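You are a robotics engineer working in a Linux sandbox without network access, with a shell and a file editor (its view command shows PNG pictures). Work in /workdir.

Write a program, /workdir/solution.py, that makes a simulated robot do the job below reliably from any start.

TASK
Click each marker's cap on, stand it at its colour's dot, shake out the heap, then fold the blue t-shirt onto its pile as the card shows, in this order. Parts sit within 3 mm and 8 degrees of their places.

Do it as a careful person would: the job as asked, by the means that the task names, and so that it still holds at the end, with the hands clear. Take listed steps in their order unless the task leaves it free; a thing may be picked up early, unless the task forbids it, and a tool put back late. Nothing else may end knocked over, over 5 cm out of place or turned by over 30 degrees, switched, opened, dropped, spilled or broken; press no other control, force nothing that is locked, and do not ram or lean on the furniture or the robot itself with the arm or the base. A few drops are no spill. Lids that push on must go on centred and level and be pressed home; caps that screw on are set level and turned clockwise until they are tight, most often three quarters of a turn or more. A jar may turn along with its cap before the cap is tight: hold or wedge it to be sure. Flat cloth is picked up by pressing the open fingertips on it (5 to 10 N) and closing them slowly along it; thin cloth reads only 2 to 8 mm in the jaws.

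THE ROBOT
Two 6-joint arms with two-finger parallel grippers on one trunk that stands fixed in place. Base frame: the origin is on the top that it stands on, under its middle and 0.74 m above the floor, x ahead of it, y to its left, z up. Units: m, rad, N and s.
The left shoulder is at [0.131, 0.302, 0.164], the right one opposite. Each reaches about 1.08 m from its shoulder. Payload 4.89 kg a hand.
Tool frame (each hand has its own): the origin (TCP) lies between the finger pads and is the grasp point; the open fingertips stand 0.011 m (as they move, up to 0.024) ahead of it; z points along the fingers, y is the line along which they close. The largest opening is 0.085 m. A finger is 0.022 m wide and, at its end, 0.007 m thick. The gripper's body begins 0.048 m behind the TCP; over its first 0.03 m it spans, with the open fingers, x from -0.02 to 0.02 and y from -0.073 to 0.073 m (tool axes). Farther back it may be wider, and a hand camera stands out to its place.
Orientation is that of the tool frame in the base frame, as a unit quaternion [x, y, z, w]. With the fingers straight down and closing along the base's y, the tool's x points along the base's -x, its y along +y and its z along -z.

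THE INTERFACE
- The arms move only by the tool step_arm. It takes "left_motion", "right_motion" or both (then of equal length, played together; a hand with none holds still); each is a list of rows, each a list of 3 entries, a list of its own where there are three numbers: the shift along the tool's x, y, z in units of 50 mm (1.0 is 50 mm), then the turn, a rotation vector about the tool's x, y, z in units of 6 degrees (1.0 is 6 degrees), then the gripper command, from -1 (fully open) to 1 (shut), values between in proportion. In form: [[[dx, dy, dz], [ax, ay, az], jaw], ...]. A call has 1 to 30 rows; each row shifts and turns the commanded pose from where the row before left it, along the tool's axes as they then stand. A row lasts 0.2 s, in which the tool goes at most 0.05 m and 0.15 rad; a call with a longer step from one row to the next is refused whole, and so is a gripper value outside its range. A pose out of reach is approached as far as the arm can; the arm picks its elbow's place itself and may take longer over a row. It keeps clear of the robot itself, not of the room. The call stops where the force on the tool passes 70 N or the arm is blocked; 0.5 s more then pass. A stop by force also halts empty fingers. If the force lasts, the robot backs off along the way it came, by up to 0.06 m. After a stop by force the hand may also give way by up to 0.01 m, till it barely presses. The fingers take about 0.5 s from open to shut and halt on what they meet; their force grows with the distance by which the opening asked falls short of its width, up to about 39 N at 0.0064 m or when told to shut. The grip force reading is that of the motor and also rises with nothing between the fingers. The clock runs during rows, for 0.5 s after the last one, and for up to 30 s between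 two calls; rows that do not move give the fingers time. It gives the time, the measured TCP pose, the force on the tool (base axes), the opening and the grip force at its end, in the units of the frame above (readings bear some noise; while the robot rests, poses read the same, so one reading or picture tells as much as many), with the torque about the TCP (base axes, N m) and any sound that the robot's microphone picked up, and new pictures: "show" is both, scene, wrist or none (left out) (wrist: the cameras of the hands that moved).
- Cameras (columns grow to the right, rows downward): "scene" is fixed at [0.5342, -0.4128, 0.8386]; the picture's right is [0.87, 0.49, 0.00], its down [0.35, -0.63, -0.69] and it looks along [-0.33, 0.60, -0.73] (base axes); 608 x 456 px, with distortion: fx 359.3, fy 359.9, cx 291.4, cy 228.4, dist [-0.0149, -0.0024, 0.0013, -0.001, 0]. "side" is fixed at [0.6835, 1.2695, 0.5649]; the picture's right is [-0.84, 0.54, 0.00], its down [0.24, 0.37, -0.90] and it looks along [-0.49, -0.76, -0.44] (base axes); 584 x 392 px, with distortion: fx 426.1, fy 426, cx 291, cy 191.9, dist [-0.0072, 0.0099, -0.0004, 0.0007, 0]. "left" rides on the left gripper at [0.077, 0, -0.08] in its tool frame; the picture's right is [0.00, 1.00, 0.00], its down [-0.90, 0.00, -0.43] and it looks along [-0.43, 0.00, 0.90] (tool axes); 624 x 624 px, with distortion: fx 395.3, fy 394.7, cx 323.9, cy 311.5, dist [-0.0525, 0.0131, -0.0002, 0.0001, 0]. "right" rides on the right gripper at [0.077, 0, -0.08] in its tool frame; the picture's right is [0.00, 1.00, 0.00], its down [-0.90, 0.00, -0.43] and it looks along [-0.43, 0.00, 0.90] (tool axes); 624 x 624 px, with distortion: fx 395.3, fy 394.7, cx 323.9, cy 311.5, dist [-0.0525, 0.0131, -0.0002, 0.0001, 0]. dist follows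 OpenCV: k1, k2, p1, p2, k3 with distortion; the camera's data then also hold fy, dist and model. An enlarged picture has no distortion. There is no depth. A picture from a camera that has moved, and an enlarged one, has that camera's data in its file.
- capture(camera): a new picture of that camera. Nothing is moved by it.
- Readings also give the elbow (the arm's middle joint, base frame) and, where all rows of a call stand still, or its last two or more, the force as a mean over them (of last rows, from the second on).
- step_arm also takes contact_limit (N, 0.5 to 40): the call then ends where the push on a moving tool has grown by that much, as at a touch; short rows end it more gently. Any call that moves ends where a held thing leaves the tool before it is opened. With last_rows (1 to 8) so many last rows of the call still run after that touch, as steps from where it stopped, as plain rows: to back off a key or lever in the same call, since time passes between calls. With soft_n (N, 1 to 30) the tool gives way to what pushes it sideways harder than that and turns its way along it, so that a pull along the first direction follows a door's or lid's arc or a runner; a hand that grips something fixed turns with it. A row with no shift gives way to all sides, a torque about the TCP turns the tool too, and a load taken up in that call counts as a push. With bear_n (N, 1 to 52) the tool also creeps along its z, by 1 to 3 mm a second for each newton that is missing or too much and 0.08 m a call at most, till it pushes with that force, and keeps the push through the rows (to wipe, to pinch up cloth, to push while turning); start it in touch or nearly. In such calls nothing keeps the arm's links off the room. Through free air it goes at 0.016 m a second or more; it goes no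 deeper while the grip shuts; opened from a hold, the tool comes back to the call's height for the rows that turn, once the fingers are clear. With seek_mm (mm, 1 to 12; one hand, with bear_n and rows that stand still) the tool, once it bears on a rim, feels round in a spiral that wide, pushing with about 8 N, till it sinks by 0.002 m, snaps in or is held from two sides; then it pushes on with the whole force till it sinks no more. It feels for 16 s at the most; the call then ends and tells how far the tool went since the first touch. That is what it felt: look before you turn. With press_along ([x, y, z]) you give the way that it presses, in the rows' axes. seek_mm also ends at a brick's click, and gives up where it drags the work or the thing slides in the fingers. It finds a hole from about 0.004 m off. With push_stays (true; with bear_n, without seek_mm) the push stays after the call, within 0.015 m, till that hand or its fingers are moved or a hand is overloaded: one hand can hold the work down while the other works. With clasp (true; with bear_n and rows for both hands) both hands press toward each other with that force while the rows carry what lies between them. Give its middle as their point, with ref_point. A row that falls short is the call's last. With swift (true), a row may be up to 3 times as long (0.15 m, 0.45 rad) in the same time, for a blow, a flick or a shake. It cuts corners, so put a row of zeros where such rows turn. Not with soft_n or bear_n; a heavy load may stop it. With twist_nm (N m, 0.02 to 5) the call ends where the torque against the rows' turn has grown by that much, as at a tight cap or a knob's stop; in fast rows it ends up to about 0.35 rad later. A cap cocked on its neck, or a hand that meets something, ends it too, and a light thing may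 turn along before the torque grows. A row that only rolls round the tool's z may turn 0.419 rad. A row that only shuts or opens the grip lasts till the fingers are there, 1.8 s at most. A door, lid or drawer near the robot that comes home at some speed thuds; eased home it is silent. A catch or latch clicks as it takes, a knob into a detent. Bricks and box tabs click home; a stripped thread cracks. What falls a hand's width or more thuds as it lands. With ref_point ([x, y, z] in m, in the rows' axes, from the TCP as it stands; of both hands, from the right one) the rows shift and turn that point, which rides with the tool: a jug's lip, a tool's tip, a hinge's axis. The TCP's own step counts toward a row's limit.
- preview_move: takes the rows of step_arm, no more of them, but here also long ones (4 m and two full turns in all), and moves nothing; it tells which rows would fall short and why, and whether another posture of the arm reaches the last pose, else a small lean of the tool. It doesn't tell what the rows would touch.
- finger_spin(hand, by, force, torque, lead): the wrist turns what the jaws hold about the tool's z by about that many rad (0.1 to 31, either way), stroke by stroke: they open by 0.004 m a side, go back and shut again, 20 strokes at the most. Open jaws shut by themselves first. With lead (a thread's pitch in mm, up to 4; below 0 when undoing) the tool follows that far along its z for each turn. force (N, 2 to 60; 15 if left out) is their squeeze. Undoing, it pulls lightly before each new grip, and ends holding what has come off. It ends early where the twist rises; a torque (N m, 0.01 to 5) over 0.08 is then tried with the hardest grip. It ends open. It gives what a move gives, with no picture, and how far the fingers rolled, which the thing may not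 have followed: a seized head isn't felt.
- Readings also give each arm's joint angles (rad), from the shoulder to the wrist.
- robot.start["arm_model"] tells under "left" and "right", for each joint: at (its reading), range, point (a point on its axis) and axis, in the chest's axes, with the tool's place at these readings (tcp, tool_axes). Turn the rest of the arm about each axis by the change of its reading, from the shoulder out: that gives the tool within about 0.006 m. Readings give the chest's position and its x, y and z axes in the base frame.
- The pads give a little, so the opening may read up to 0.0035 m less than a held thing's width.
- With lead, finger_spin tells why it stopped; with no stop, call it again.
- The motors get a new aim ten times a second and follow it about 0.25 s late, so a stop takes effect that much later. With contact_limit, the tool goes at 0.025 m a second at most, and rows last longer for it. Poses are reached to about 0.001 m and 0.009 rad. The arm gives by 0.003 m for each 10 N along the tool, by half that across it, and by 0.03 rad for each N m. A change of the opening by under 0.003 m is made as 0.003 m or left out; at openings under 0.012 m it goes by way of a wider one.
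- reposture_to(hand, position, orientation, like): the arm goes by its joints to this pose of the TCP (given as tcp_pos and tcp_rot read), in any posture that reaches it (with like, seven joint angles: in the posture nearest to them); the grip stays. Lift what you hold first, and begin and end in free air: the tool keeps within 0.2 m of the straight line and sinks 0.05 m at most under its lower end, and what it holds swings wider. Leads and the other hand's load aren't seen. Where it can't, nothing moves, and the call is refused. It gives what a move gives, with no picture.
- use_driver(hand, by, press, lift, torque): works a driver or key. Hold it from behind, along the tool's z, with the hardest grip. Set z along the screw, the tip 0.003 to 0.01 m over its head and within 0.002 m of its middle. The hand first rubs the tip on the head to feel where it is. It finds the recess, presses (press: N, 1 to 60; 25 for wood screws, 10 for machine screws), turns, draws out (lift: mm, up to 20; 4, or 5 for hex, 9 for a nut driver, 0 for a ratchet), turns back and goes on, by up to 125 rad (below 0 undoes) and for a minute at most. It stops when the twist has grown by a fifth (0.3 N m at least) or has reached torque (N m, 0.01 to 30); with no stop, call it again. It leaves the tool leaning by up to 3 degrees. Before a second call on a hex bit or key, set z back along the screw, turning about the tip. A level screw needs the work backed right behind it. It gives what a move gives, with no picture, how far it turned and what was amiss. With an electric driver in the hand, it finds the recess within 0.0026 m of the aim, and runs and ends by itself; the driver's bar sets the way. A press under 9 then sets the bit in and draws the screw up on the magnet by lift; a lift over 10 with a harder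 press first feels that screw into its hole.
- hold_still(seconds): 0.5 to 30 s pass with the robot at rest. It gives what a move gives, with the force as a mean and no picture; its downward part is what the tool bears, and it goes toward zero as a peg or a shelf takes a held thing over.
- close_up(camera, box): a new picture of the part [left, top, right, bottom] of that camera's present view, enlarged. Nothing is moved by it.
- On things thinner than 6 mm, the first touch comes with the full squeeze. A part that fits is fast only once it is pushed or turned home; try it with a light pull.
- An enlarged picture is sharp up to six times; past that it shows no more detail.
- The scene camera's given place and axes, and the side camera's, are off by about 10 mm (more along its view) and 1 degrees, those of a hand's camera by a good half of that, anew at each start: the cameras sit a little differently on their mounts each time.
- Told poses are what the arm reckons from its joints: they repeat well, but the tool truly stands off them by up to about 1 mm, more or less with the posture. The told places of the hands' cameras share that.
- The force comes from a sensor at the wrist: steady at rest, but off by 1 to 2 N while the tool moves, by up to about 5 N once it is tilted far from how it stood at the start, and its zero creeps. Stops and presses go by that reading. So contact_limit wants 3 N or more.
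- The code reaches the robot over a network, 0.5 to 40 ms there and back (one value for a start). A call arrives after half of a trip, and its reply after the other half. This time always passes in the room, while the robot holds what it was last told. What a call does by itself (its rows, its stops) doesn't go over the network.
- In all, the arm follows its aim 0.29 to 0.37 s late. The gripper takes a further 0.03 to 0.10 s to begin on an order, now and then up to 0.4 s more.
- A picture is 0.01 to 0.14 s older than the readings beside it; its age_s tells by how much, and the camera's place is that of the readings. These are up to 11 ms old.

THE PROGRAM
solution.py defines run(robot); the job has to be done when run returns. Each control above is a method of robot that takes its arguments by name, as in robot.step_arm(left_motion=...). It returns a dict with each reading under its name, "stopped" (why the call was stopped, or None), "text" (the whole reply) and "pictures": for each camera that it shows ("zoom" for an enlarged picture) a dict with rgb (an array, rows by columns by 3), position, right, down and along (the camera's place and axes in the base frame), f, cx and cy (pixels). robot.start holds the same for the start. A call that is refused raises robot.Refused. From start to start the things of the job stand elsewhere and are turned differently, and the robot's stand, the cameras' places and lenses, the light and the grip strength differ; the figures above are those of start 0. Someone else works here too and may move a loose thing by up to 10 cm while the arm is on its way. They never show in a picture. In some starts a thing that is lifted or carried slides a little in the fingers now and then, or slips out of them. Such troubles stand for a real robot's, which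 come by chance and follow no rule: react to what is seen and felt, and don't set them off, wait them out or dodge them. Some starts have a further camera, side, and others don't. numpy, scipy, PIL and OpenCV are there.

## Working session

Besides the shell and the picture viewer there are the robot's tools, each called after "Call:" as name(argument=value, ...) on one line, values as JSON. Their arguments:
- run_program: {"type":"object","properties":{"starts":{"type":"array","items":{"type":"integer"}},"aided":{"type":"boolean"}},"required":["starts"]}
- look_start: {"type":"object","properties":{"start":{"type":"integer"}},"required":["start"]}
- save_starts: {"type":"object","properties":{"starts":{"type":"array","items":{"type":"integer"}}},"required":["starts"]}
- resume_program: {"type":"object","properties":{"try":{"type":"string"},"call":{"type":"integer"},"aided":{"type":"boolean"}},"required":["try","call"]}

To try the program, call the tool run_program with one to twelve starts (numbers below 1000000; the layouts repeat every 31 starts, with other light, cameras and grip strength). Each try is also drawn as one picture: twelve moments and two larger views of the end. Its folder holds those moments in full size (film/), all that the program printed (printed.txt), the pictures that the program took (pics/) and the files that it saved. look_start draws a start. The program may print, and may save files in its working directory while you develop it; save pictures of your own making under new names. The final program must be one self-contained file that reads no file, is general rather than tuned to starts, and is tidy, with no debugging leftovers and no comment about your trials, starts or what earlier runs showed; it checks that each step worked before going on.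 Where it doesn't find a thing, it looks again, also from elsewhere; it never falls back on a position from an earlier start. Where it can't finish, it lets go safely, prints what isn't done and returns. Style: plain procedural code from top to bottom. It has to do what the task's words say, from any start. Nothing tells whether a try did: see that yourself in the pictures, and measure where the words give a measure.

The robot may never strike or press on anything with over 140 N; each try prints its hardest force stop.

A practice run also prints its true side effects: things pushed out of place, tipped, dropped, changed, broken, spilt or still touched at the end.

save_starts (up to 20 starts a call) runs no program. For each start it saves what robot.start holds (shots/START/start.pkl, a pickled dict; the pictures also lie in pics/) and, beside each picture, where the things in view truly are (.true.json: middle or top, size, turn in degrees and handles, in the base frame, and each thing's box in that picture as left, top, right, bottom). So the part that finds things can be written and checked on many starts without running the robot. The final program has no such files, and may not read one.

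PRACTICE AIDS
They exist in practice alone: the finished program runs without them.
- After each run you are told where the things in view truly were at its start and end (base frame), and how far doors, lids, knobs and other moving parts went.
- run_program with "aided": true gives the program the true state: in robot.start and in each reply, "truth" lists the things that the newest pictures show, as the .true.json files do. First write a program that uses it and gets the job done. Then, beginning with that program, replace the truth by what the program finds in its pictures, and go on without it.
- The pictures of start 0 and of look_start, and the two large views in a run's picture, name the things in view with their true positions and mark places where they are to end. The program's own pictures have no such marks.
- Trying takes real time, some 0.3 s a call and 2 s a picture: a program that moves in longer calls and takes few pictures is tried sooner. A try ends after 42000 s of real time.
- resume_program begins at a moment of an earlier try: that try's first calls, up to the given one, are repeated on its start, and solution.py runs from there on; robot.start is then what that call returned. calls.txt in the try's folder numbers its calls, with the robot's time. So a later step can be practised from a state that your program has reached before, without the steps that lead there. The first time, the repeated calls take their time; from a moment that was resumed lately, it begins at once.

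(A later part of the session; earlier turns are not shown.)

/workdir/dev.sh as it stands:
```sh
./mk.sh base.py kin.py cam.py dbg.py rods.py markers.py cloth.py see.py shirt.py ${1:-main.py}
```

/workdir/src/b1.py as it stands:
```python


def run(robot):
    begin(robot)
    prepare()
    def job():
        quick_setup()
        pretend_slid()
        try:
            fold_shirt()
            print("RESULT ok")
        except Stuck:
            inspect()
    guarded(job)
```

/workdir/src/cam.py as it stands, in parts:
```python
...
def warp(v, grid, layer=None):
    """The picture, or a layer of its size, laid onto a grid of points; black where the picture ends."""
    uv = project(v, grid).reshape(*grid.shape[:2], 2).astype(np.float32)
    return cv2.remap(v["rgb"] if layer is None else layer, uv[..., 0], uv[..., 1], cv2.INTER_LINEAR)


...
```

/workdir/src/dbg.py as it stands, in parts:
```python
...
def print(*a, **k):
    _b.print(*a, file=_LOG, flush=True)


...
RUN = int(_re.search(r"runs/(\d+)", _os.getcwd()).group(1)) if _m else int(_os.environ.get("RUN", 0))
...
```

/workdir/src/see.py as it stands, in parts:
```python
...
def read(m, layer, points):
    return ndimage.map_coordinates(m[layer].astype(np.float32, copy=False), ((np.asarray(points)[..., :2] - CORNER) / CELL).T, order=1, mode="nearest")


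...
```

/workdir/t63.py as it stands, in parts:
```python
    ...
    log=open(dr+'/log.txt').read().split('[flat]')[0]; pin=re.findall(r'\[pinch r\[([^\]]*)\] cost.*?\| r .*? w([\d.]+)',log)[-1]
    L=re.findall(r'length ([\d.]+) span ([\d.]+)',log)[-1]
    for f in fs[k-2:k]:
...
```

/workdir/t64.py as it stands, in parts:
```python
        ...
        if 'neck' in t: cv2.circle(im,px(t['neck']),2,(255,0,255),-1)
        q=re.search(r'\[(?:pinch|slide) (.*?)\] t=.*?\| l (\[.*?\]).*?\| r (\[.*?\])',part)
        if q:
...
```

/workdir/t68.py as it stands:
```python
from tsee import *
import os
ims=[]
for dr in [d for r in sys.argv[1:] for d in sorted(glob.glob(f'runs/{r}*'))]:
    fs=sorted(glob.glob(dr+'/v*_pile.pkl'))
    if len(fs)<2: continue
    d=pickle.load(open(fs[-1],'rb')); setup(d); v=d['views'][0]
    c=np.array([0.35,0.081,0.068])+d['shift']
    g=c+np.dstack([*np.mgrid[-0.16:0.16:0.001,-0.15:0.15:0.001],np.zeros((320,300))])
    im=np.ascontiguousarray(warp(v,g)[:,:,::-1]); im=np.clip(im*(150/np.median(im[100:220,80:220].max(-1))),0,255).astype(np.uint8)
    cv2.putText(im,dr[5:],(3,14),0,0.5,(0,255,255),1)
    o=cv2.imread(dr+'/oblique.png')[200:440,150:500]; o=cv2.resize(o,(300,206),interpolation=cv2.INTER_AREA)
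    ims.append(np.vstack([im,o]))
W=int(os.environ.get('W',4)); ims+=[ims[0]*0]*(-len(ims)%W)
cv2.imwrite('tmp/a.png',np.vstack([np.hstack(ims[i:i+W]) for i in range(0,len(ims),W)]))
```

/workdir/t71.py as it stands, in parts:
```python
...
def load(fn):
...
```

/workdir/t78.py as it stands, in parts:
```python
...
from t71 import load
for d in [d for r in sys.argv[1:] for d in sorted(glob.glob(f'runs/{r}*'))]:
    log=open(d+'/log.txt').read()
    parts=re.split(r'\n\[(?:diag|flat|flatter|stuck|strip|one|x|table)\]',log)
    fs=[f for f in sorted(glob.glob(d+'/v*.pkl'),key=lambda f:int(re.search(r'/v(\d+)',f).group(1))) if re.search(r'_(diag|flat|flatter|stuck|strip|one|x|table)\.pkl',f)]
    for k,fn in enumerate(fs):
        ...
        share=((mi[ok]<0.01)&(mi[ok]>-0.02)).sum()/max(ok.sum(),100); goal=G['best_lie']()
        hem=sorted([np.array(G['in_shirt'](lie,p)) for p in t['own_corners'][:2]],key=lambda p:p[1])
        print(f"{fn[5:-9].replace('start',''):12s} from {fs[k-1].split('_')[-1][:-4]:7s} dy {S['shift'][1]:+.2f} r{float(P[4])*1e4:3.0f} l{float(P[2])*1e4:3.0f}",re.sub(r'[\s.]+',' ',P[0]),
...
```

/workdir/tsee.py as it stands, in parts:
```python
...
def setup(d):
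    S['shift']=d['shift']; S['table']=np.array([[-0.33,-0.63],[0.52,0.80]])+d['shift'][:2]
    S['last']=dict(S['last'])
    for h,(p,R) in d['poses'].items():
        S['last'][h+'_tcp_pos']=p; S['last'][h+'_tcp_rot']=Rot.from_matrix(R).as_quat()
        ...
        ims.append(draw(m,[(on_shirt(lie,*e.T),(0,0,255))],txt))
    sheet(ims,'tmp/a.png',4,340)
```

```bash
cd /workdir && ./dev.sh b1.py && python t78.py 080 2>&1 | cut -c1-200 && cat > t79.py <<'E'
"""zoom on the outer hem corner before each spread from a diag: t79.py RUN"""
from tsee import *
import os,re
n=240; ims=[]
for r in sys.argv[1:]:
  for dr in sorted(glob.glob(f'runs/{r}*')):
    log=open(dr+'/log.txt').read()
    parts=re.split(r'\n\[(?:diag|flat|flatter|stuck|strip|one|x|table)\]',log)[1:]
    fs=[f for f in sorted(glob.glob(dr+'/v*.pkl'),key=lambda f:int(re.search(r'/v(\d+)',f).group(1))) if re.search(r'_(diag|flat|flatter|stuck|strip|one|x|table)\.pkl',f)]
    for f,part in list(zip(fs,parts))[:int(os.environ.get('N',1))]:
        if 'diag' not in f: continue
        d=pickle.load(open(f,'rb')); setup(d); t=d['truth'] or {}
        q=re.search(r'\[pinch (.*?)\] t=.*?\| l (\[.*?\]).*?\| r (\[.*?\]).*?w([\d.]+)',part)
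        if not q or 'r[' not in q[1]: continue
        c,half=np.array(eval(q[3])[:2])+[-0.03,0.03],0.11
        g=np.dstack([*np.meshgrid(c[0]+np.linspace(-half,half,n),c[1]+np.linspace(-half,half,n),indexing='ij'),np.full((n,n),0.005)])
        im=np.zeros((n,n,3),np.uint8)
        for v in d['views']:
            ok=warp(v,g,255-255*v['hidden'])==255; im[ok]=warp(v,g)[ok]
        im=np.ascontiguousarray(im[:,:,::-1]); px=lambda p: tuple(int(x) for x in (((np.array(p[:2])-c)/half/2+0.5)*n)[::-1])
        im=cv2.convertScaleAbs(im,alpha=1.5)
        for p in t.get('own_corners',[])[:2]: cv2.circle(im,px(p),2,(0,0,255),-1)
        cv2.circle(im,px(eval(q[3])),4,(0,255,255),1)
        cv2.putText(im,f[5:-4].replace('start','')+' '+q[4],(3,12),0,0.4,(0,255,255),1)
        ims.append(im)
W=6; ims+=[np.zeros((n,n,3),np.uint8)]*(-len(ims)%W)
cv2.imwrite('tmp/a.png',np.vstack([np.hstack(ims[i:i+W]) for i in range(0,len(ims),W)]))
E
python t79.py 080 079
```

```text
080_102/v06  from diag    dy +0.10 r 61 l 20 r[112 30 ] l[237 15 ] sp 0.324 0.394 T0.0 -> 0.91 open 0.93 ang 95/106 d[-75 -43] hem [   5 -119] [  2 168] {'span': 0.395, 'high': 0.035, 'lead': 0.035, '
080_102/v07  from flat    dy +0.10 r 27 l 24 r[93 15 ] l[238 15 ] sp 0.370 0.395 T0.8 -> 0.73 open 0.94 ang 97/106 d[-51 -48] hem [   1 -134] [ 23 195] {'span': 0.395, 'high': 0.1, 'lead': 0.0, 'drift
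080_102/v11  from diag    dy +0.10 r 24 l 20 r[131 45 ] l[256 -31 ] sp 0.322 0.396 T0.1 -> 0.51 open 0.82 ang 100/106 d[-26 -35] hem [  31 -156] [  6 121] {'span': 0.395, 'high': 0.1, 'lead': 0.035, '
080_132/v06  from diag    dy +0.10 r 41 l 20 r[129 30 ] l[254 -30 ] sp 0.369 0.396 T2.0 -> 0.70 open 0.86 ang 90/106 d[-82 -65] hem [ 16 -89] [103 124] {'span': 0.395, 'high': 0.1, 'lead': 0.0, 'drift
080_132/v07  from flat    dy +0.10 r 20 l 44 r[93 15 ] l[237 15 ] sp 0.296 0.343 T2.2 -> 0.58 open 0.89 ang 97/106 d[-35 -76] hem [   9 -103] [ 71 213] {'span': 0.395, 'high': 0.1, 'lead': 0.035, 'dri
080_132/v11  from diag    dy +0.10 r 20 l 24 r[106 30 ] l[251 14 ] sp 0.345 0.394 T1.8 -> 0.83 open 0.93 ang 104/106 d[-10  -3] hem [  10 -166] [  0 169] {'span': 0.395, 'high': 0.035, 'lead': 0.035, 
080_133/v06  from diag    dy +0.10 r 20 l 27 r[102 15 ] l[267 -30 ] sp 0.360 0.394 T2.0 -> 0.92 open 0.98 ang 101/106 d[ -1 -26] hem [   3 -165] [  3 164] {'span': 0.395, 'high': 0.035, 'lead': 0.035,
080_133/v07  from flat    dy +0.10 r 41 l 24 r[102 30 ] l[246 15 ] sp 0.361 0.395 T2.6 -> 0.75 open 0.92 ang 110/106 d[-9  6] hem [   3 -172] [  3 169] {'span': 0.395, 'high': 0.1, 'lead': 0.0, 'drift
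080_133/v11  from diag    dy +0.10 r 31 l 24 r[111 30 ] l[236 15 ] sp 0.313 0.393 T1.6 -> 0.59 open 0.86 ang 100/106 d[-32 -19] hem [   3 -140] [ -2 130] {'span': 0.395, 'high': 0.1, 'lead': 0.035, 'd
080_134/v06  from diag    dy +0.10 r 56 l 16 r[110 31 ] l[235 15 ] sp 0.354 0.396 T1.2 -> 0.70 open 0.87 ang 90/106 d[-76 -63] hem [ 13 -97] [109 142] {'span': 0.395, 'high': 0.1, 'lead': 0.035, 'drif
080_134/v07  from flat    dy +0.10 r 60 l 56 r[93 15 ] l[237 15 ] sp 0.292 0.337 T1.2 -> 0.53 open 0.82 ang 104/106 d[ -9 -72] hem [ 110 -161] [ 67 177] {'span': 0.395, 'high': 0.035, 'lead': 0.035, '
080_134/v11  from diag    dy +0.10 r 48 l 16 r[119 31 ] l[244 15 ] sp 0.360 0.394 T1.6 -> 0.58 open 0.83 ang 95/106 d[-57 -48] hem [  14 -159] [152  95] {'span': 0.395, 'high': 0.1, 'lead': 0.0, 'drif
080_135/v06  from diag    dy +0.10 r 25 l 15 r[112 15 ] l[256 -31 ] sp 0.353 0.394 T1.8 -> 0.93 open 0.97 ang 98/106 d[-14 -36] hem [   4 -164] [  3 163] {'span': 0.395, 'high': 0.1, 'lead': 0.035, 'd
080_135/v07  from flat    dy +0.10 r 20 l 27 r[98 15 ] l[243 15 ] sp 0.356 0.394 T3.2 -> 0.79 open 0.94 ang 107/106 d[-24  -2] hem [   5 -146] [ 17 171] {'span': 0.395, 'high': 0.035, 'lead': 0.035, '
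080_135/v11  from diag    dy +0.10 r 27 l 15 r[105 16 ] l[250 15 ] sp 0.373 0.394 T2.1 -> 0.66 open 0.93 ang 96/106 d[-34 -45] hem [  11 -132] [ 16 161] {'span': 0.395, 'high': 0.1, 'lead': 0.0, 'drif
080_137/v06  from diag    dy -0.10 r 24 l 48 r[272 -16 ] l[236 15 ] sp 0.343 0.395 T1.0 -> 0.95 open 0.94 ang 97/100 d[-18  -7] hem [   2 -149] [ 23 169] {'span': 0.395, 'high': 0.035, 'lead': 0.035, 
080_137/v07  from flat    dy -0.10 r 24 l 32 r[277 -15 ] l[242 15 ] sp 0.330 0.394 T2.1 -> 0.92 open 0.89 ang 105/100 d[-14  17] hem [   7 -156] [ 11 173] {'span': 0.395, 'high': 0.1, 'lead': 0.0, 'dr
080_137/v11  from diag    dy -0.10 r 20 l 24 r[273 -30 ] l[238 14 ] sp 0.373 0.395 T0.7 -> 0.95 open 0.95 ang 100/100 d[-5 -3] hem [   1 -159] [ 11 172] {'span': 0.395, 'high': 0.1, 'lead': 0.035, 'dr
080_146/v06  from diag    dy +0.10 r 19 l 24 r[105 15 ] l[110 45 ] sp 0.360 0.394 T0.6 -> 0.98 open 0.99 ang 104/106 d[  7 -11] hem [   3 -178] [  5 170] {'span': 0.395, 'high': 0.1, 'lead': 0.0, 'dri
080_146/v07  from flat    dy +0.10 r 29 l 29 r[104 31 ] l[249 14 ] sp 0.366 0.394 T1.2 -> 0.95 open 0.98 ang 103/106 d[-27 -19] hem [   3 -156] [  3 173] {'span': 0.395, 'high': 0.1, 'lead': 0.035, 'd
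080_146/v11  from diag    dy +0.10 r 19 l 24 r[101 31 ] l[246 15 ] sp 0.367 0.394 T0.5 -> 0.76 open 0.94 ang 101/106 d[-24 -19] hem [  -3 -145] [ 31 167] {'span': 0.395, 'high': 0.035, 'lead': 0.035, 
080_64/v07   from diag    dy +0.05 r 26 l 16 r[95 15 ] l[240 15 ] sp 0.362 0.395 T1.6 -> 0.97 open 0.98 ang 103/106 d[-10  -6] hem [  -4 -168] [  7 169] {'span': 0.395, 'high': 0.1, 'lead': 0.0, 'drif
080_64/v08   from flat    dy +0.05 r 19 l 29 r[103 30 ] l[248 15 ] sp 0.364 0.395 T1.9 -> 0.94 open 0.98 ang 105/106 d[-1 -6] hem [   6 -166] [  5 174] {'span': 0.395, 'high': 0.1, 'lead': 0.035, 'dri
080_64/v12   from diag    dy +0.05 r 32 l 19 r[102 15 ] l[248 15 ] sp 0.363 0.395 T1.8 -> 0.75 open 0.90 ang 104/106 d[-11  -3] hem [  -1 -155] [ 26 170] {'span': 0.395, 'high': 0.035, 'lead': 0.035, 
080_68/v06   from diag    dy +0.00 r 33 l 20 r[95 30 ] l[240 15 ] sp 0.359 0.395 T0.8 -> 0.93 open 0.96 ang 101/104 d[-13 -16] hem [   3 -167] [  8 160] {'span': 0.395, 'high': 0.035, 'lead': 0.035, '
080_68/v07   from flat    dy +0.00 r 20 l 20 r[101 15 ] l[246 15 ] sp 0.356 0.395 T2.0 -> 0.90 open 0.97 ang 104/104 d[-9 -2] hem [  -1 -161] [  9 177] {'span': 0.395, 'high': 0.1, 'lead': 0.0, 'drift
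080_68/v11   from diag    dy +0.00 r 26 l 20 r[99 31 ] l[245 15 ] sp 0.368 0.396 T1.6 -> 0.83 open 0.92 ang 100/104 d[-21 -12] hem [  -7 -157] [  3 168] {'span': 0.395, 'high': 0.1, 'lead': 0.035, 'dr
080_83/v06   from diag    dy -0.10 r 24 l 20 r[272 -30 ] l[236 -0 ] sp 0.365 0.396 T0.9 -> 0.99 open 0.96 ang 97/100 d[ -3 -16] hem [   3 -178] [  6 164] {'span': 0.395, 'high': 0.1, 'lead': 0.035, 'd
080_83/v07   from flat    dy -0.10 r 29 l 24 r[277 -15 ] l[242 15 ] sp 0.363 0.393 T2.8 -> 0.94 open 0.88 ang 108/100 d[-4 18] hem [   8 -177] [ -1 171] {'span': 0.395, 'high': 0.035, 'lead': 0.035, '
080_83/v11   from diag    dy -0.10 r 20 l 20 r[275 -15 ] l[241 15 ] sp 0.364 0.394 T1.4 -> 0.99 open 0.96 ang 96/100 d[  1 -11] hem [   1 -164] [  3 173] {'span': 0.395, 'high': 0.1, 'lead': 0.0, 'dri
080_85/v06   from diag    dy +0.10 r 48 l 24 r[113 30 ] l[238 15 ] sp 0.355 0.395 T0.4 -> 0.73 open 0.88 ang 95/106 d[-62 -50] hem [ 22 -95] [ 33 133] {'span': 0.395, 'high': 0.1, 'lead': 0.0, 'drift'
080_85/v07   from flat    dy +0.10 r 20 l 52 r[93 15 ] l[238 15 ] sp 0.337 0.393 T1.9 -> 0.66 open 0.92 ang 98/106 d[-48 -33] hem [  -2 -124] [ 57 206] {'span': 0.395, 'high': 0.1, 'lead': 0.035, 'dri
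080_85/v11   from diag    dy +0.10 r 28 l 20 r[99 30 ] l[244 15 ] sp 0.355 0.394 T1.0 -> 0.58 open 0.85 ang 96/106 d[-56 -45] hem [  11 -124] [ 30 124] {'span': 0.395, 'high': 0.035, 'lead': 0.035, 'd
080_86/v06   from diag    dy +0.05 r 23 l 16 r[95 15 ] l[240 15 ] sp 0.373 0.395 T0.0 -> 0.81 open 0.95 ang 104/106 d[-18 -11] hem [   9 -164] [ 25 170] {'span': 0.395, 'high': 0.1, 'lead': 0.035, 'dr
080_86/v07   from flat    dy +0.05 r 20 l 16 r[104 30 ] l[249 15 ] sp 0.337 0.394 T0.3 -> 0.93 open 0.99 ang 105/106 d[-20  -6] hem [   3 -171] [  7 175] {'span': 0.395, 'high': 0.035, 'lead': 0.035, 
080_86/v11   from diag    dy +0.05 r 23 l 20 r[96 15 ] l[241 15 ] sp 0.357 0.395 T-0.2 -> 0.73 open 0.93 ang 101/106 d[-18 -17] hem [   5 -144] [ -1 145] {'span': 0.395, 'high': 0.1, 'lead': 0.0, 'dri
```

View /workdir/tmp/a.png

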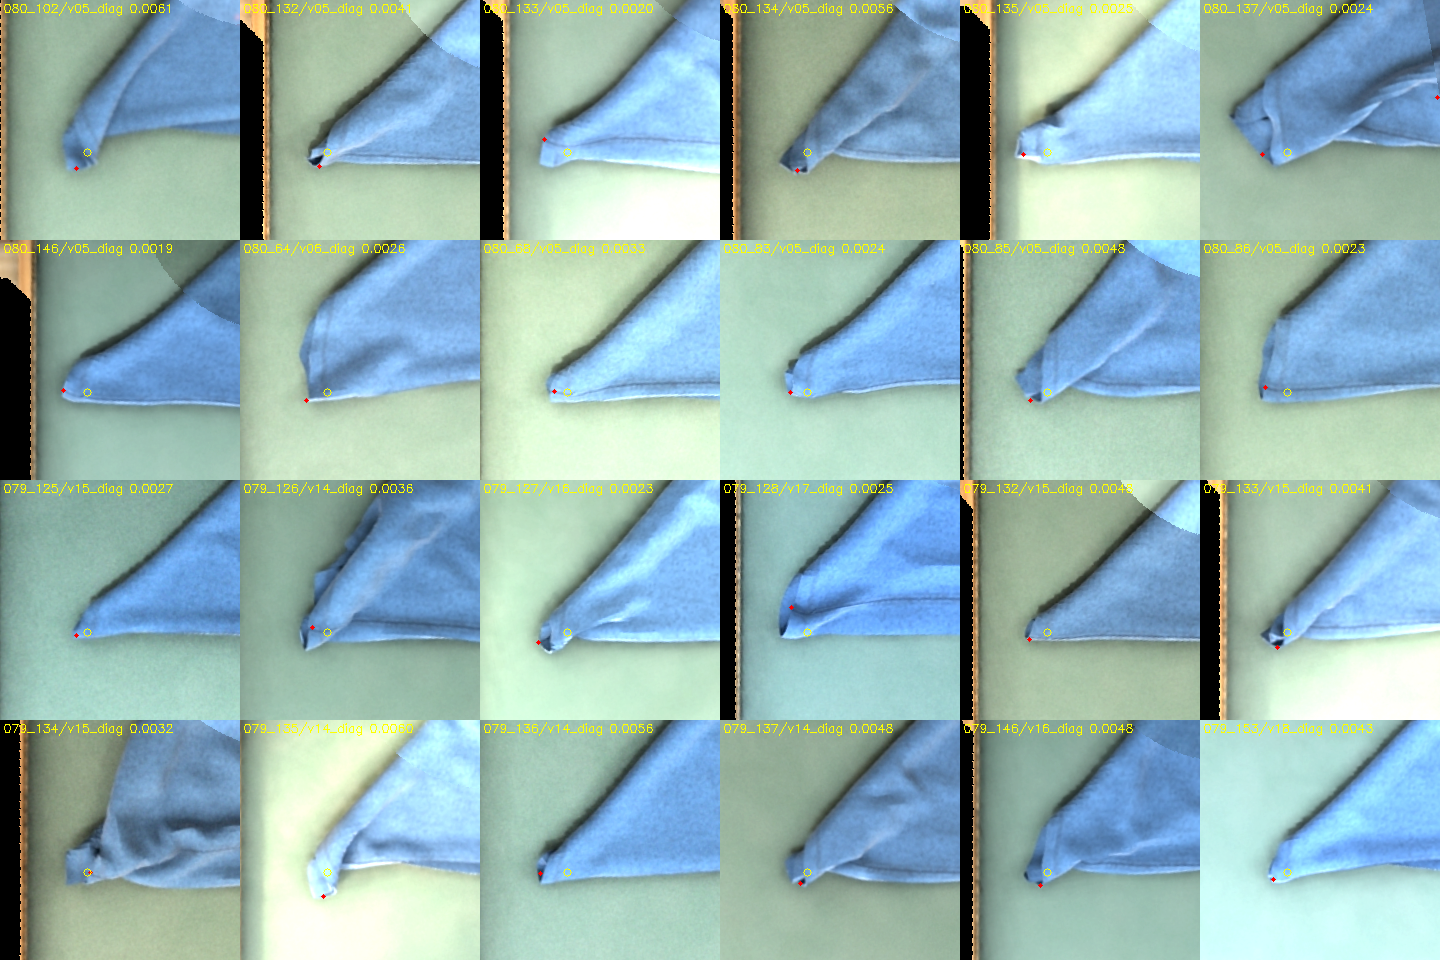

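```bash
cd /workdir && python t78.py 079 2>&1 | cut -c1-170
```

```text
079_125/v16  from diag    dy +0.00 r 27 l 15 r[107 30 ] l[252 -30 ] sp 0.360 0.360 T1.5 -> 0.72 open 0.92 ang 99/104 d[  4 -35] hem [  16 -186] [  0 144] 
079_126/v15  from diag    dy +0.05 r 36 l 20 r[93 15 ] l[238 15 ] sp 0.360 0.362 T-0.4 -> 0.93 open 0.95 ang 103/106 d[ -3 -26] hem [  20 -170] [  7 143] 
079_127/v17  from diag    dy +0.05 r 23 l 32 r[93 15 ] l[238 15 ] sp 0.355 0.374 T-0.1 -> 0.91 open 0.94 ang 103/106 d[-15 -20] hem [   1 -136] [ 20 156] 
079_128/v18  from diag    dy +0.10 r 25 l 28 r[98 16 ] l[243 -0 ] sp 0.368 0.367 T-0.6 -> 0.95 open 0.96 ang 100/106 d[ -2 -26] hem [   8 -165] [  4 154] 
079_132/v16  from diag    dy +0.10 r 48 l 24 r[111 30 ] l[256 -30 ] sp 0.370 0.371 T1.2 -> 0.77 open 0.92 ang 98/106 d[-35 -38] hem [   7 -154] [ 79 148] 
079_132/v19  from flatter dy +0.10 r 65 l 44 r[96 15 ] l[241 15 ] sp 0.326 0.351 T2.2 -> 0.59 open 0.89 ang 102/106 d[-34 -42] hem [  48 -173] [ 47 178] 
079_132/v20  from flat    dy +0.10 r 41 l 36 r[102 30 ] l[247 15 ] sp 0.342 0.373 T2.6 -> 0.68 open 0.89 ang 100/106 d[-25 -53] hem [  47 -121] [ 96 167] 
079_132/v25  from diag    dy +0.10 r 20 l 32 r[119 30 ] l[244 -0 ] sp 0.356 0.374 T0.8 -> 0.62 open 0.88 ang 99/106 d[-22 -41] hem [  22 -140] [ 79 127] 
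079_132/v28  from flatter dy +0.10 r 20 l 53 r[103 30 ] l[248 15 ] sp 0.348 0.372 T1.5 -> 0.59 open 0.87 ang 100/106 d[-32 -27] hem [   7 -106] [ 80 157] 
079_132/v29  from flat    dy +0.10 r 32 l 36 r[104 45 ] l[248 15 ] sp 0.281 0.372 T1.4 -> 0.67 open 0.90 ang 97/106 d[-41 -54] hem [  32 -119] [ 59 152] 
079_133/v16  from diag    dy +0.10 r 41 l 24 r[114 31 ] l[239 15 ] sp 0.360 0.359 T1.0 -> 0.65 open 0.87 ang 93/106 d[-50 -68] hem [  20 -134] [113 128] 
079_133/v18  from flatter dy +0.10 r 41 l 41 r[90 15 ] l[235 15 ] sp 0.320 0.372 T3.2 -> 0.67 open 0.91 ang 107/106 d[-17 -22] hem [  66 -170] [ 10 159] 
079_133/v19  from flat    dy +0.10 r 24 l 44 r[107 30 ] l[252 15 ] sp 0.368 0.368 T0.5 -> 0.98 open 0.99 ang 104/106 d[-2 -8] hem [   1 -170] [  0 163] 
079_134/v16  from diag    dy +0.10 r 32 l 32 r[101 31 ] l[246 15 ] sp 0.358 0.373 T0.3 -> 0.61 open 0.82 ang 89/106 d[-99 -82] hem [ 30 -89] [ 82 129] 
079_134/v18  from flatter dy +0.10 r 40 l 16 r[86 16 ] l[231 15 ] sp 0.305 0.374 T1.4 -> 0.63 open 0.88 ang 95/106 d[-42 -78] hem [  76 -121] [ 73 183] 
079_134/v19  from flat    dy +0.10 r 28 l 52 r[97 15 ] l[242 15 ] sp 0.289 0.372 T1.2 -> 0.86 open 0.96 ang 106/106 d[-22  -8] hem [   2 -166] [  5 159] 
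079_134/v25  from diag    dy +0.10 r 28 l 40 r[98 15 ] l[243 15 ] sp 0.331 0.373 T1.0 -> 0.63 open 0.79 ang 97/106 d[-45 -48] hem [  36 -130] [152 114] 
079_134/v30  from diag    dy +0.10 r 24 l 16 r[132 46 ] l[117 59 ] sp 0.349 0.372 T1.1 -> 0.59 open 0.82 ang 95/106 d[-46 -49] hem [  21 -134] [185 105] 
079_135/v15  from diag    dy +0.10 r 60 l 20 r[130 45 ] l[215 30 ] sp 0.314 0.373 T1.3 -> 0.33 open 0.61 ang 96/106 d[-33 -57] hem [  48 -134] [102 120] 
079_135/v16  from flat    dy +0.10 r 20 l 25 r[156 45 ] l[331 30 ] sp 0.354 0.374 T1.4 -> 0.89 open 0.96 ang 100/106 d[-21 -20] hem [   2 -177] [  3 150] 
079_136/v15  from diag    dy +0.05 r 56 l 31 r[93 15 ] l[238 15 ] sp 0.368 0.365 T0.4 -> 0.94 open 0.96 ang 104/106 d[ -3 -18] hem [   7 -167] [  3 162] 
079_137/v15  from diag    dy -0.10 r 48 l 16 r[292 -30 ] l[237 15 ] sp 0.356 0.373 T-0.3 -> 0.61 open 0.89 ang 90/100 d[-42 -37] hem [  15 -128] [ 18 145] 
079_137/v18  from flatter dy -0.10 r 24 l 52 r[264 -15 ] l[229 15 ] sp 0.346 0.372 T-0.1 -> 0.90 open 0.88 ang 107/100 d[-3 22] hem [   1 -167] [  2 167] 
079_137/v19  from flat    dy -0.10 r 20 l 52 r[288 -15 ] l[253 15 ] sp 0.342 0.372 T0.5 -> 0.90 open 0.84 ang 110/100 d[-8 43] hem [   8 -182] [  0 174] 
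079_146/v17  from diag    dy +0.10 r 48 l 16 r[112 30 ] l[237 15 ] sp 0.361 0.362 T-0.1 -> 0.66 open 0.85 ang 93/106 d[-51 -67] hem [  19 -125] [139 127] 
079_146/v22  from diag    dy +0.10 r 19 l 19 r[119 30 ] l[244 15 ] sp 0.351 0.374 T0.0 -> 0.61 open 0.88 ang 96/106 d[-46 -42] hem [  24 -138] [ 52 128] 
079_146/v27  from flatter dy +0.10 r 29 l 40 r[93 15 ] l[238 15 ] sp 0.357 0.374 T0.2 -> 0.93 open 0.96 ang 101/106 d[-30 -29] hem [   3 -150] [ 11 147] 
079_146/v28  from flat    dy +0.10 r 40 l 45 r[101 15 ] l[247 15 ] sp 0.363 0.362 T-0.2 -> 0.96 open 0.97 ang 102/106 d[-11 -24] hem [   3 -159] [  5 159] 
079_153/v19  from diag    dy -0.05 r 43 l 16 r[291 -30 ] l[236 15 ] sp 0.355 0.373 T0.2 -> 0.95 open 0.95 ang 97/102 d[ -1 -21] hem [   5 -181] [  5 155] 
```

```bash
cd /workdir && W=6 python t64.py 080_start132 080_start134 080_start85 080_start102 080_start133 080_start135
```

```text
(no output)
```

View /workdir/tmp/a.png

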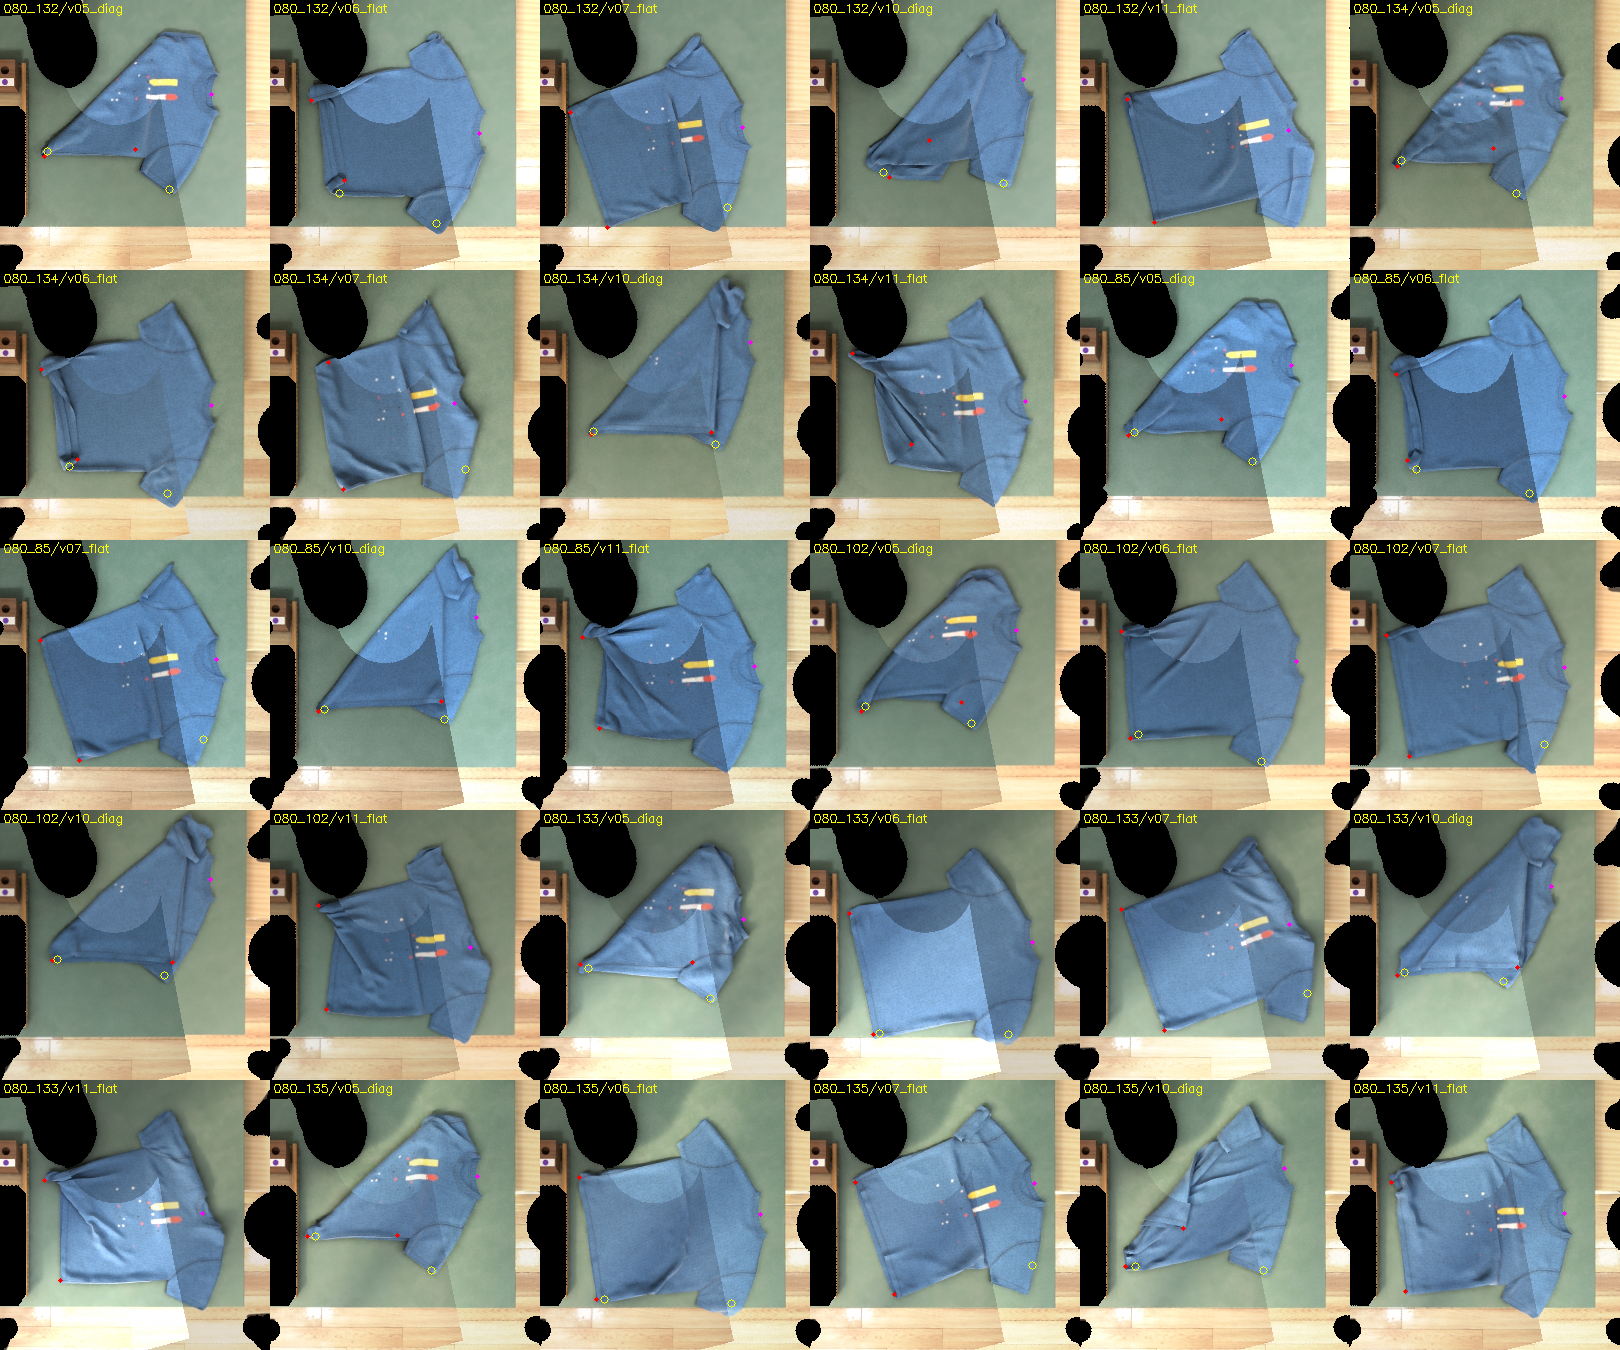

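```bash
cd /workdir && cat > t80.py <<'E'
"""before/after of each repeated shake_out"""
from tsee import *
import os,re
n=200; ims=[]
def draw(f,part):
    d=pickle.load(open(f,'rb')); setup(d); t=d['truth'] or {}
    c,half=np.array([0.27,0.50])+d['shift'][:2],0.36
    g=np.dstack([*np.meshgrid(c[0]+np.linspace(-half,half,n),c[1]+np.linspace(-half,half,n),indexing='ij'),np.full((n,n),0.005)])
    im=np.zeros((n,n,3),np.uint8)
    for v in d['views']:
        ok=warp(v,g,255-255*v['hidden'])==255; im[ok]=warp(v,g)[ok]
    im=np.ascontiguousarray(im[:,:,::-1]); px=lambda p: tuple(int(x) for x in (((np.array(p[:2])-c)/half/2+0.5)*n)[::-1])
    for p in t.get('own_corners',[])[:2]: cv2.circle(im,px(p),2,(0,0,255),-1)
    if 'neck' in t: cv2.circle(im,px(t['neck']),2,(255,0,255),-1)
    q=re.search(r'\[(?:pinch|slide) (.*?)\] t=.*?\| l (\[.*?\]).*?\| r (\[.*?\])',part)
    if q:
        for h,k in (('l[',2),('r[',3)):
            if h in q.group(1): cv2.circle(im,px(eval(q.group(k))),4,(0,255,255),1)
    L=re.search(r'length ([\d.]+)',part)
    cv2.putText(im,f[5:-4].replace('start','')+(' L%.2f'%float(L[1]) if L else ''),(3,12),0,0.38,(0,255,255),1)
    return im
for r in sys.argv[1:]:
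  for dr in sorted(glob.glob(f'runs/{r}*')):
    log=open(dr+'/log.txt').read()
    parts=re.split(r'\n\[(?:diag|flat|flatter|stuck|strip|one|x|table)\]',log)[1:]
    fs=[f for f in sorted(glob.glob(dr+'/v*.pkl'),key=lambda f:int(re.search(r'/v(\d+)',f).group(1))) if re.search(r'_(diag|flat|flatter|stuck|strip|one|x|table)\.pkl',f)]
    for k in range(1,len(fs)):
        if 'diag' in fs[k]:
            ims+=[draw(fs[j],parts[j]) if j<len(fs) else np.zeros((n,n,3),np.uint8) for j in (k-1,k,k+1)]
W=9; ims+=[np.zeros((n,n,3),np.uint8)]*(-len(ims)%W)
cv2.imwrite('tmp/a.png',np.vstack([np.hstack(ims[i:i+W]) for i in range(0,len(ims),W)]))
print(len(ims))
E
python t80.py 073 074 075 076 077 078 079
```

```text
72
```

View /workdir/tmp/a.png

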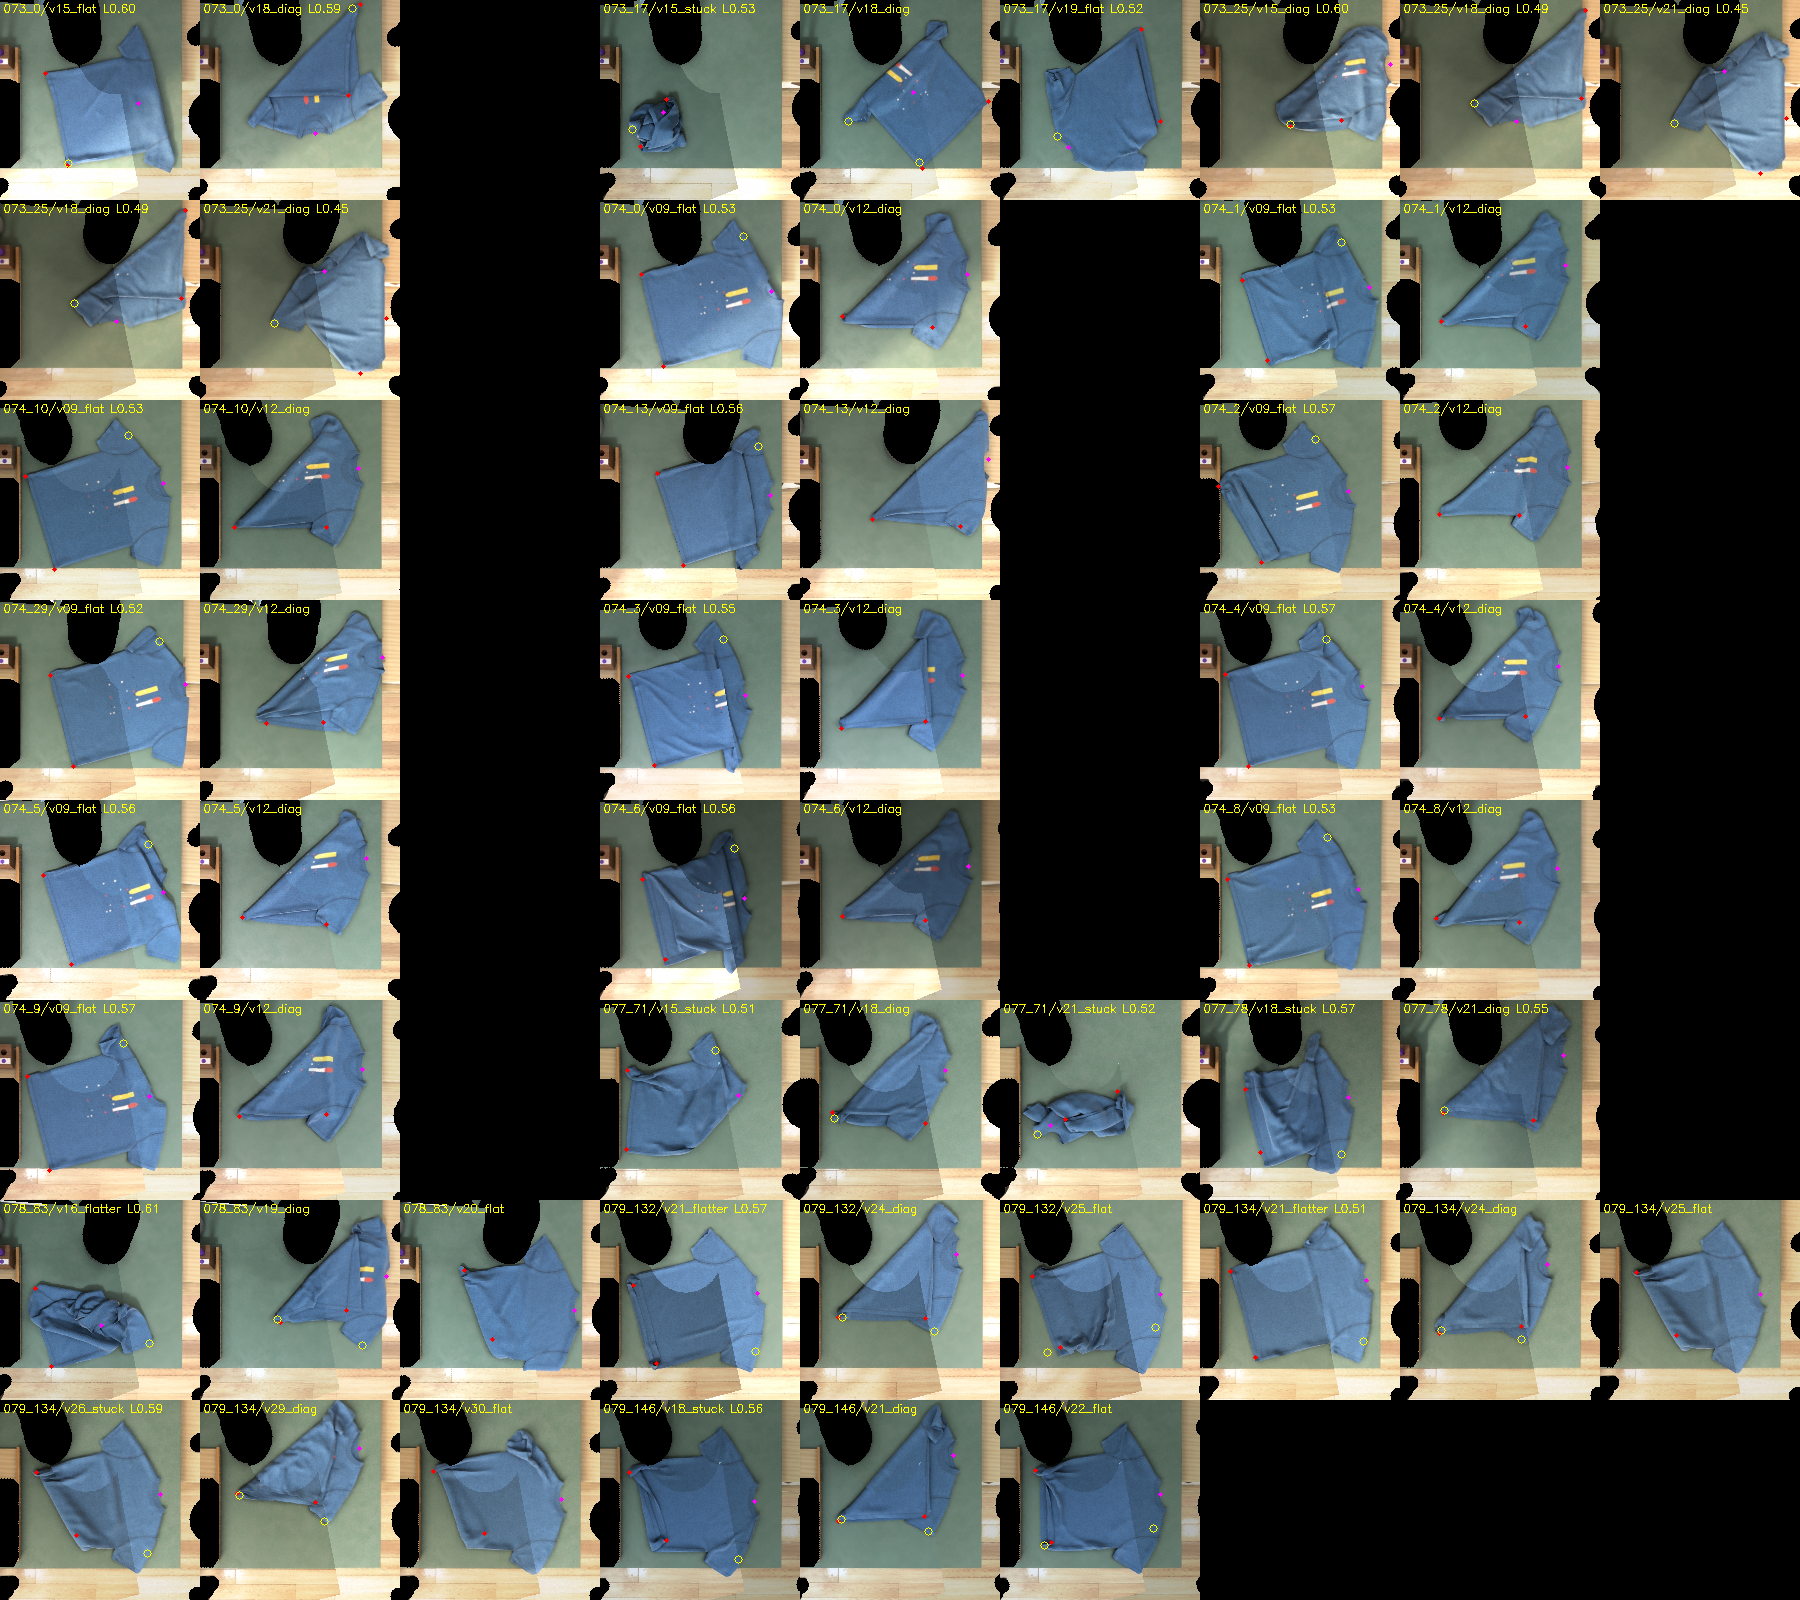

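```bash
cd /workdir && cat t52.py && python t52.py 079 && python t52.py 078 && grep -h "on pile" runs/079*/log.txt runs/078*/log.txt; python t68.py 079
```

```text
from tsee import *
for dr in [d for r in sys.argv[1:] for d in sorted(glob.glob(f'runs/{r}*'))]:
    fs=[f for f in sorted(glob.glob(dr+'/v*_pile.pkl'))]
    if len(fs)<2: continue
    d=pickle.load(open(fs[-1],'rb')); t=d['truth']; T=d['v'].get('truth')
    c=np.array([0.35,0.081,0])+d['shift']
    if '-v' in sys.argv: print([x for x in T if 'shirt' in x['name']]); break
    print(dr[5:],((np.array(t['corners'])-c)*1e3).round()[:,:2].astype(int).tolist(),'c',((np.array(t['centre'])-c)*1e3).round(),'neck',((np.array(t['neck'])-c)*1e3).round(),t['top_z'],t['lies_open'])
079_start125 [[113, 91], [-100, 93], [-125, -90], [103, -109]] c [ 3. -1. 64.] neck [-117.   -7.   50.] 0.087 0.27
079_start126 [[104, -108], [112, 91], [-94, 93], [-97, -114]] c [ 5. -8. 62.] neck [-113.  -31.   69.] 0.084 0.28
079_start127 [[107, 99], [-109, 82], [-121, -95], [107, -102]] c [ 9. -4. 64.] neck [-106.  -20.   55.] 0.085 0.27
079_start128 [[103, -104], [109, 87], [-107, 86], [-110, -100]] c [ 1. -6. 64.] neck [-116.   -6.   56.] 0.085 0.26
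079_start133 [[97, -104], [97, 95], [-141, 71], [-128, -94]] c [-9. -8. 62.] neck [-129.    7.   38.] 0.084 0.26
079_start135 [[110, -102], [108, 101], [-104, 100], [-113, -95]] c [ 2.  0. 63.] neck [-117.   15.   61.] 0.089 0.27
079_start136 [[113, -95], [107, 110], [-115, 86], [-105, -103]] c [ 4.  4. 61.] neck [-122.   -6.   52.] 0.084 0.29
079_start137 [[113, -86], [83, 114], [-132, 87], [-99, -109]] c [-8. -2. 63.] neck [-104.   15.   81.] 0.089 0.26
079_start146 [[102, -114], [100, 87], [-113, 82], [-118, -92]] c [ -0. -11.  63.] neck [-122.  -15.   66.] 0.092 0.27
079_start153 [[97, -96], [105, 88], [-117, 78], [-117, -90]] c [-0. -6. 63.] neck [-118.   -7.   56.] 0.086 0.25
078_start107 [[105, 91], [-95, 119], [-117, -96], [104, -110]] c [-1. -8. 62.] neck [-122.  -10.   52.] 0.092 0.28
078_start108 [[116, -82], [96, 111], [-122, 76], [-101, -108]] c [ 0.  2. 63.] neck [-104.    8.   80.] 0.095 0.26
078_start109 [[99, -100], [91, 103], [-119, 87], [-121, -92]] c [-10.  -3.  62.] neck [-122.    3.   68.] 0.085 0.26
078_start81 [[96, -83], [97, 105], [-119, 96], [-122, -85]] c [-12.   7.  63.] neck [-131.   15.   55.] 0.087 0.25
078_start82 [[114, -92], [101, 110], [-126, 81], [-111, -99]] c [ 9.  4. 66.] neck [-106.    7.   58.] 0.092 0.26
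078_start90 [[98, -103], [110, 89], [-116, 83], [-118, -97]] c [-2. -6. 62.] neck [-121.  -20.   58.] 0.087 0.27
078_start99 [[100, -113], [99, 85], [-113, 86], [-128, -97]] c [ -4. -13.  62.] neck [-122.   -8.   57.] 0.084 0.26
on pile [-0.116  0.135 -0.11   0.103] [-0.022  0.002]
on pile [-0.116  0.125 -0.117  0.105] [-0.017 -0.019]
on pile [-0.109  0.123 -0.107  0.103] [-0.004 -0.005]
on pile [-0.113  0.131 -0.109  0.101] [-0.023 -0.011]
on pile [-0.109  0.143 -0.106  0.1  ] [-0.034  0.003]
on pile [-0.109  0.129 -0.109  0.108] [-0.02 -0.  ]
on pile [-0.118  0.134 -0.105  0.116] [-0.017  0.007]
on pile [-0.109  0.134 -0.113  0.11 ] [-0.027  0.017]
on pile [-0.112  0.128 -0.117  0.1  ] [-0.016 -0.009]
on pile [-0.11   0.136 -0.106  0.1  ] [-0.028 -0.008]
on pile [-0.11   0.138 -0.109  0.127] [-0.025 -0.008]
on pile [-0.113  0.12  -0.11   0.11 ] [-0.018  0.009]
on pile [-0.109  0.145 -0.103  0.109] [-0.033  0.007]
on pile [-0.109  0.149 -0.106  0.104] [-0.03   0.017]
on pile [-0.112  0.126 -0.106  0.106] [-0.008  0.012]
on pile [-0.109  0.135 -0.11   0.11 ] [-0.027 -0.01 ]
on pile [-0.109  0.131 -0.11   0.096] [-0.021 -0.015]
```

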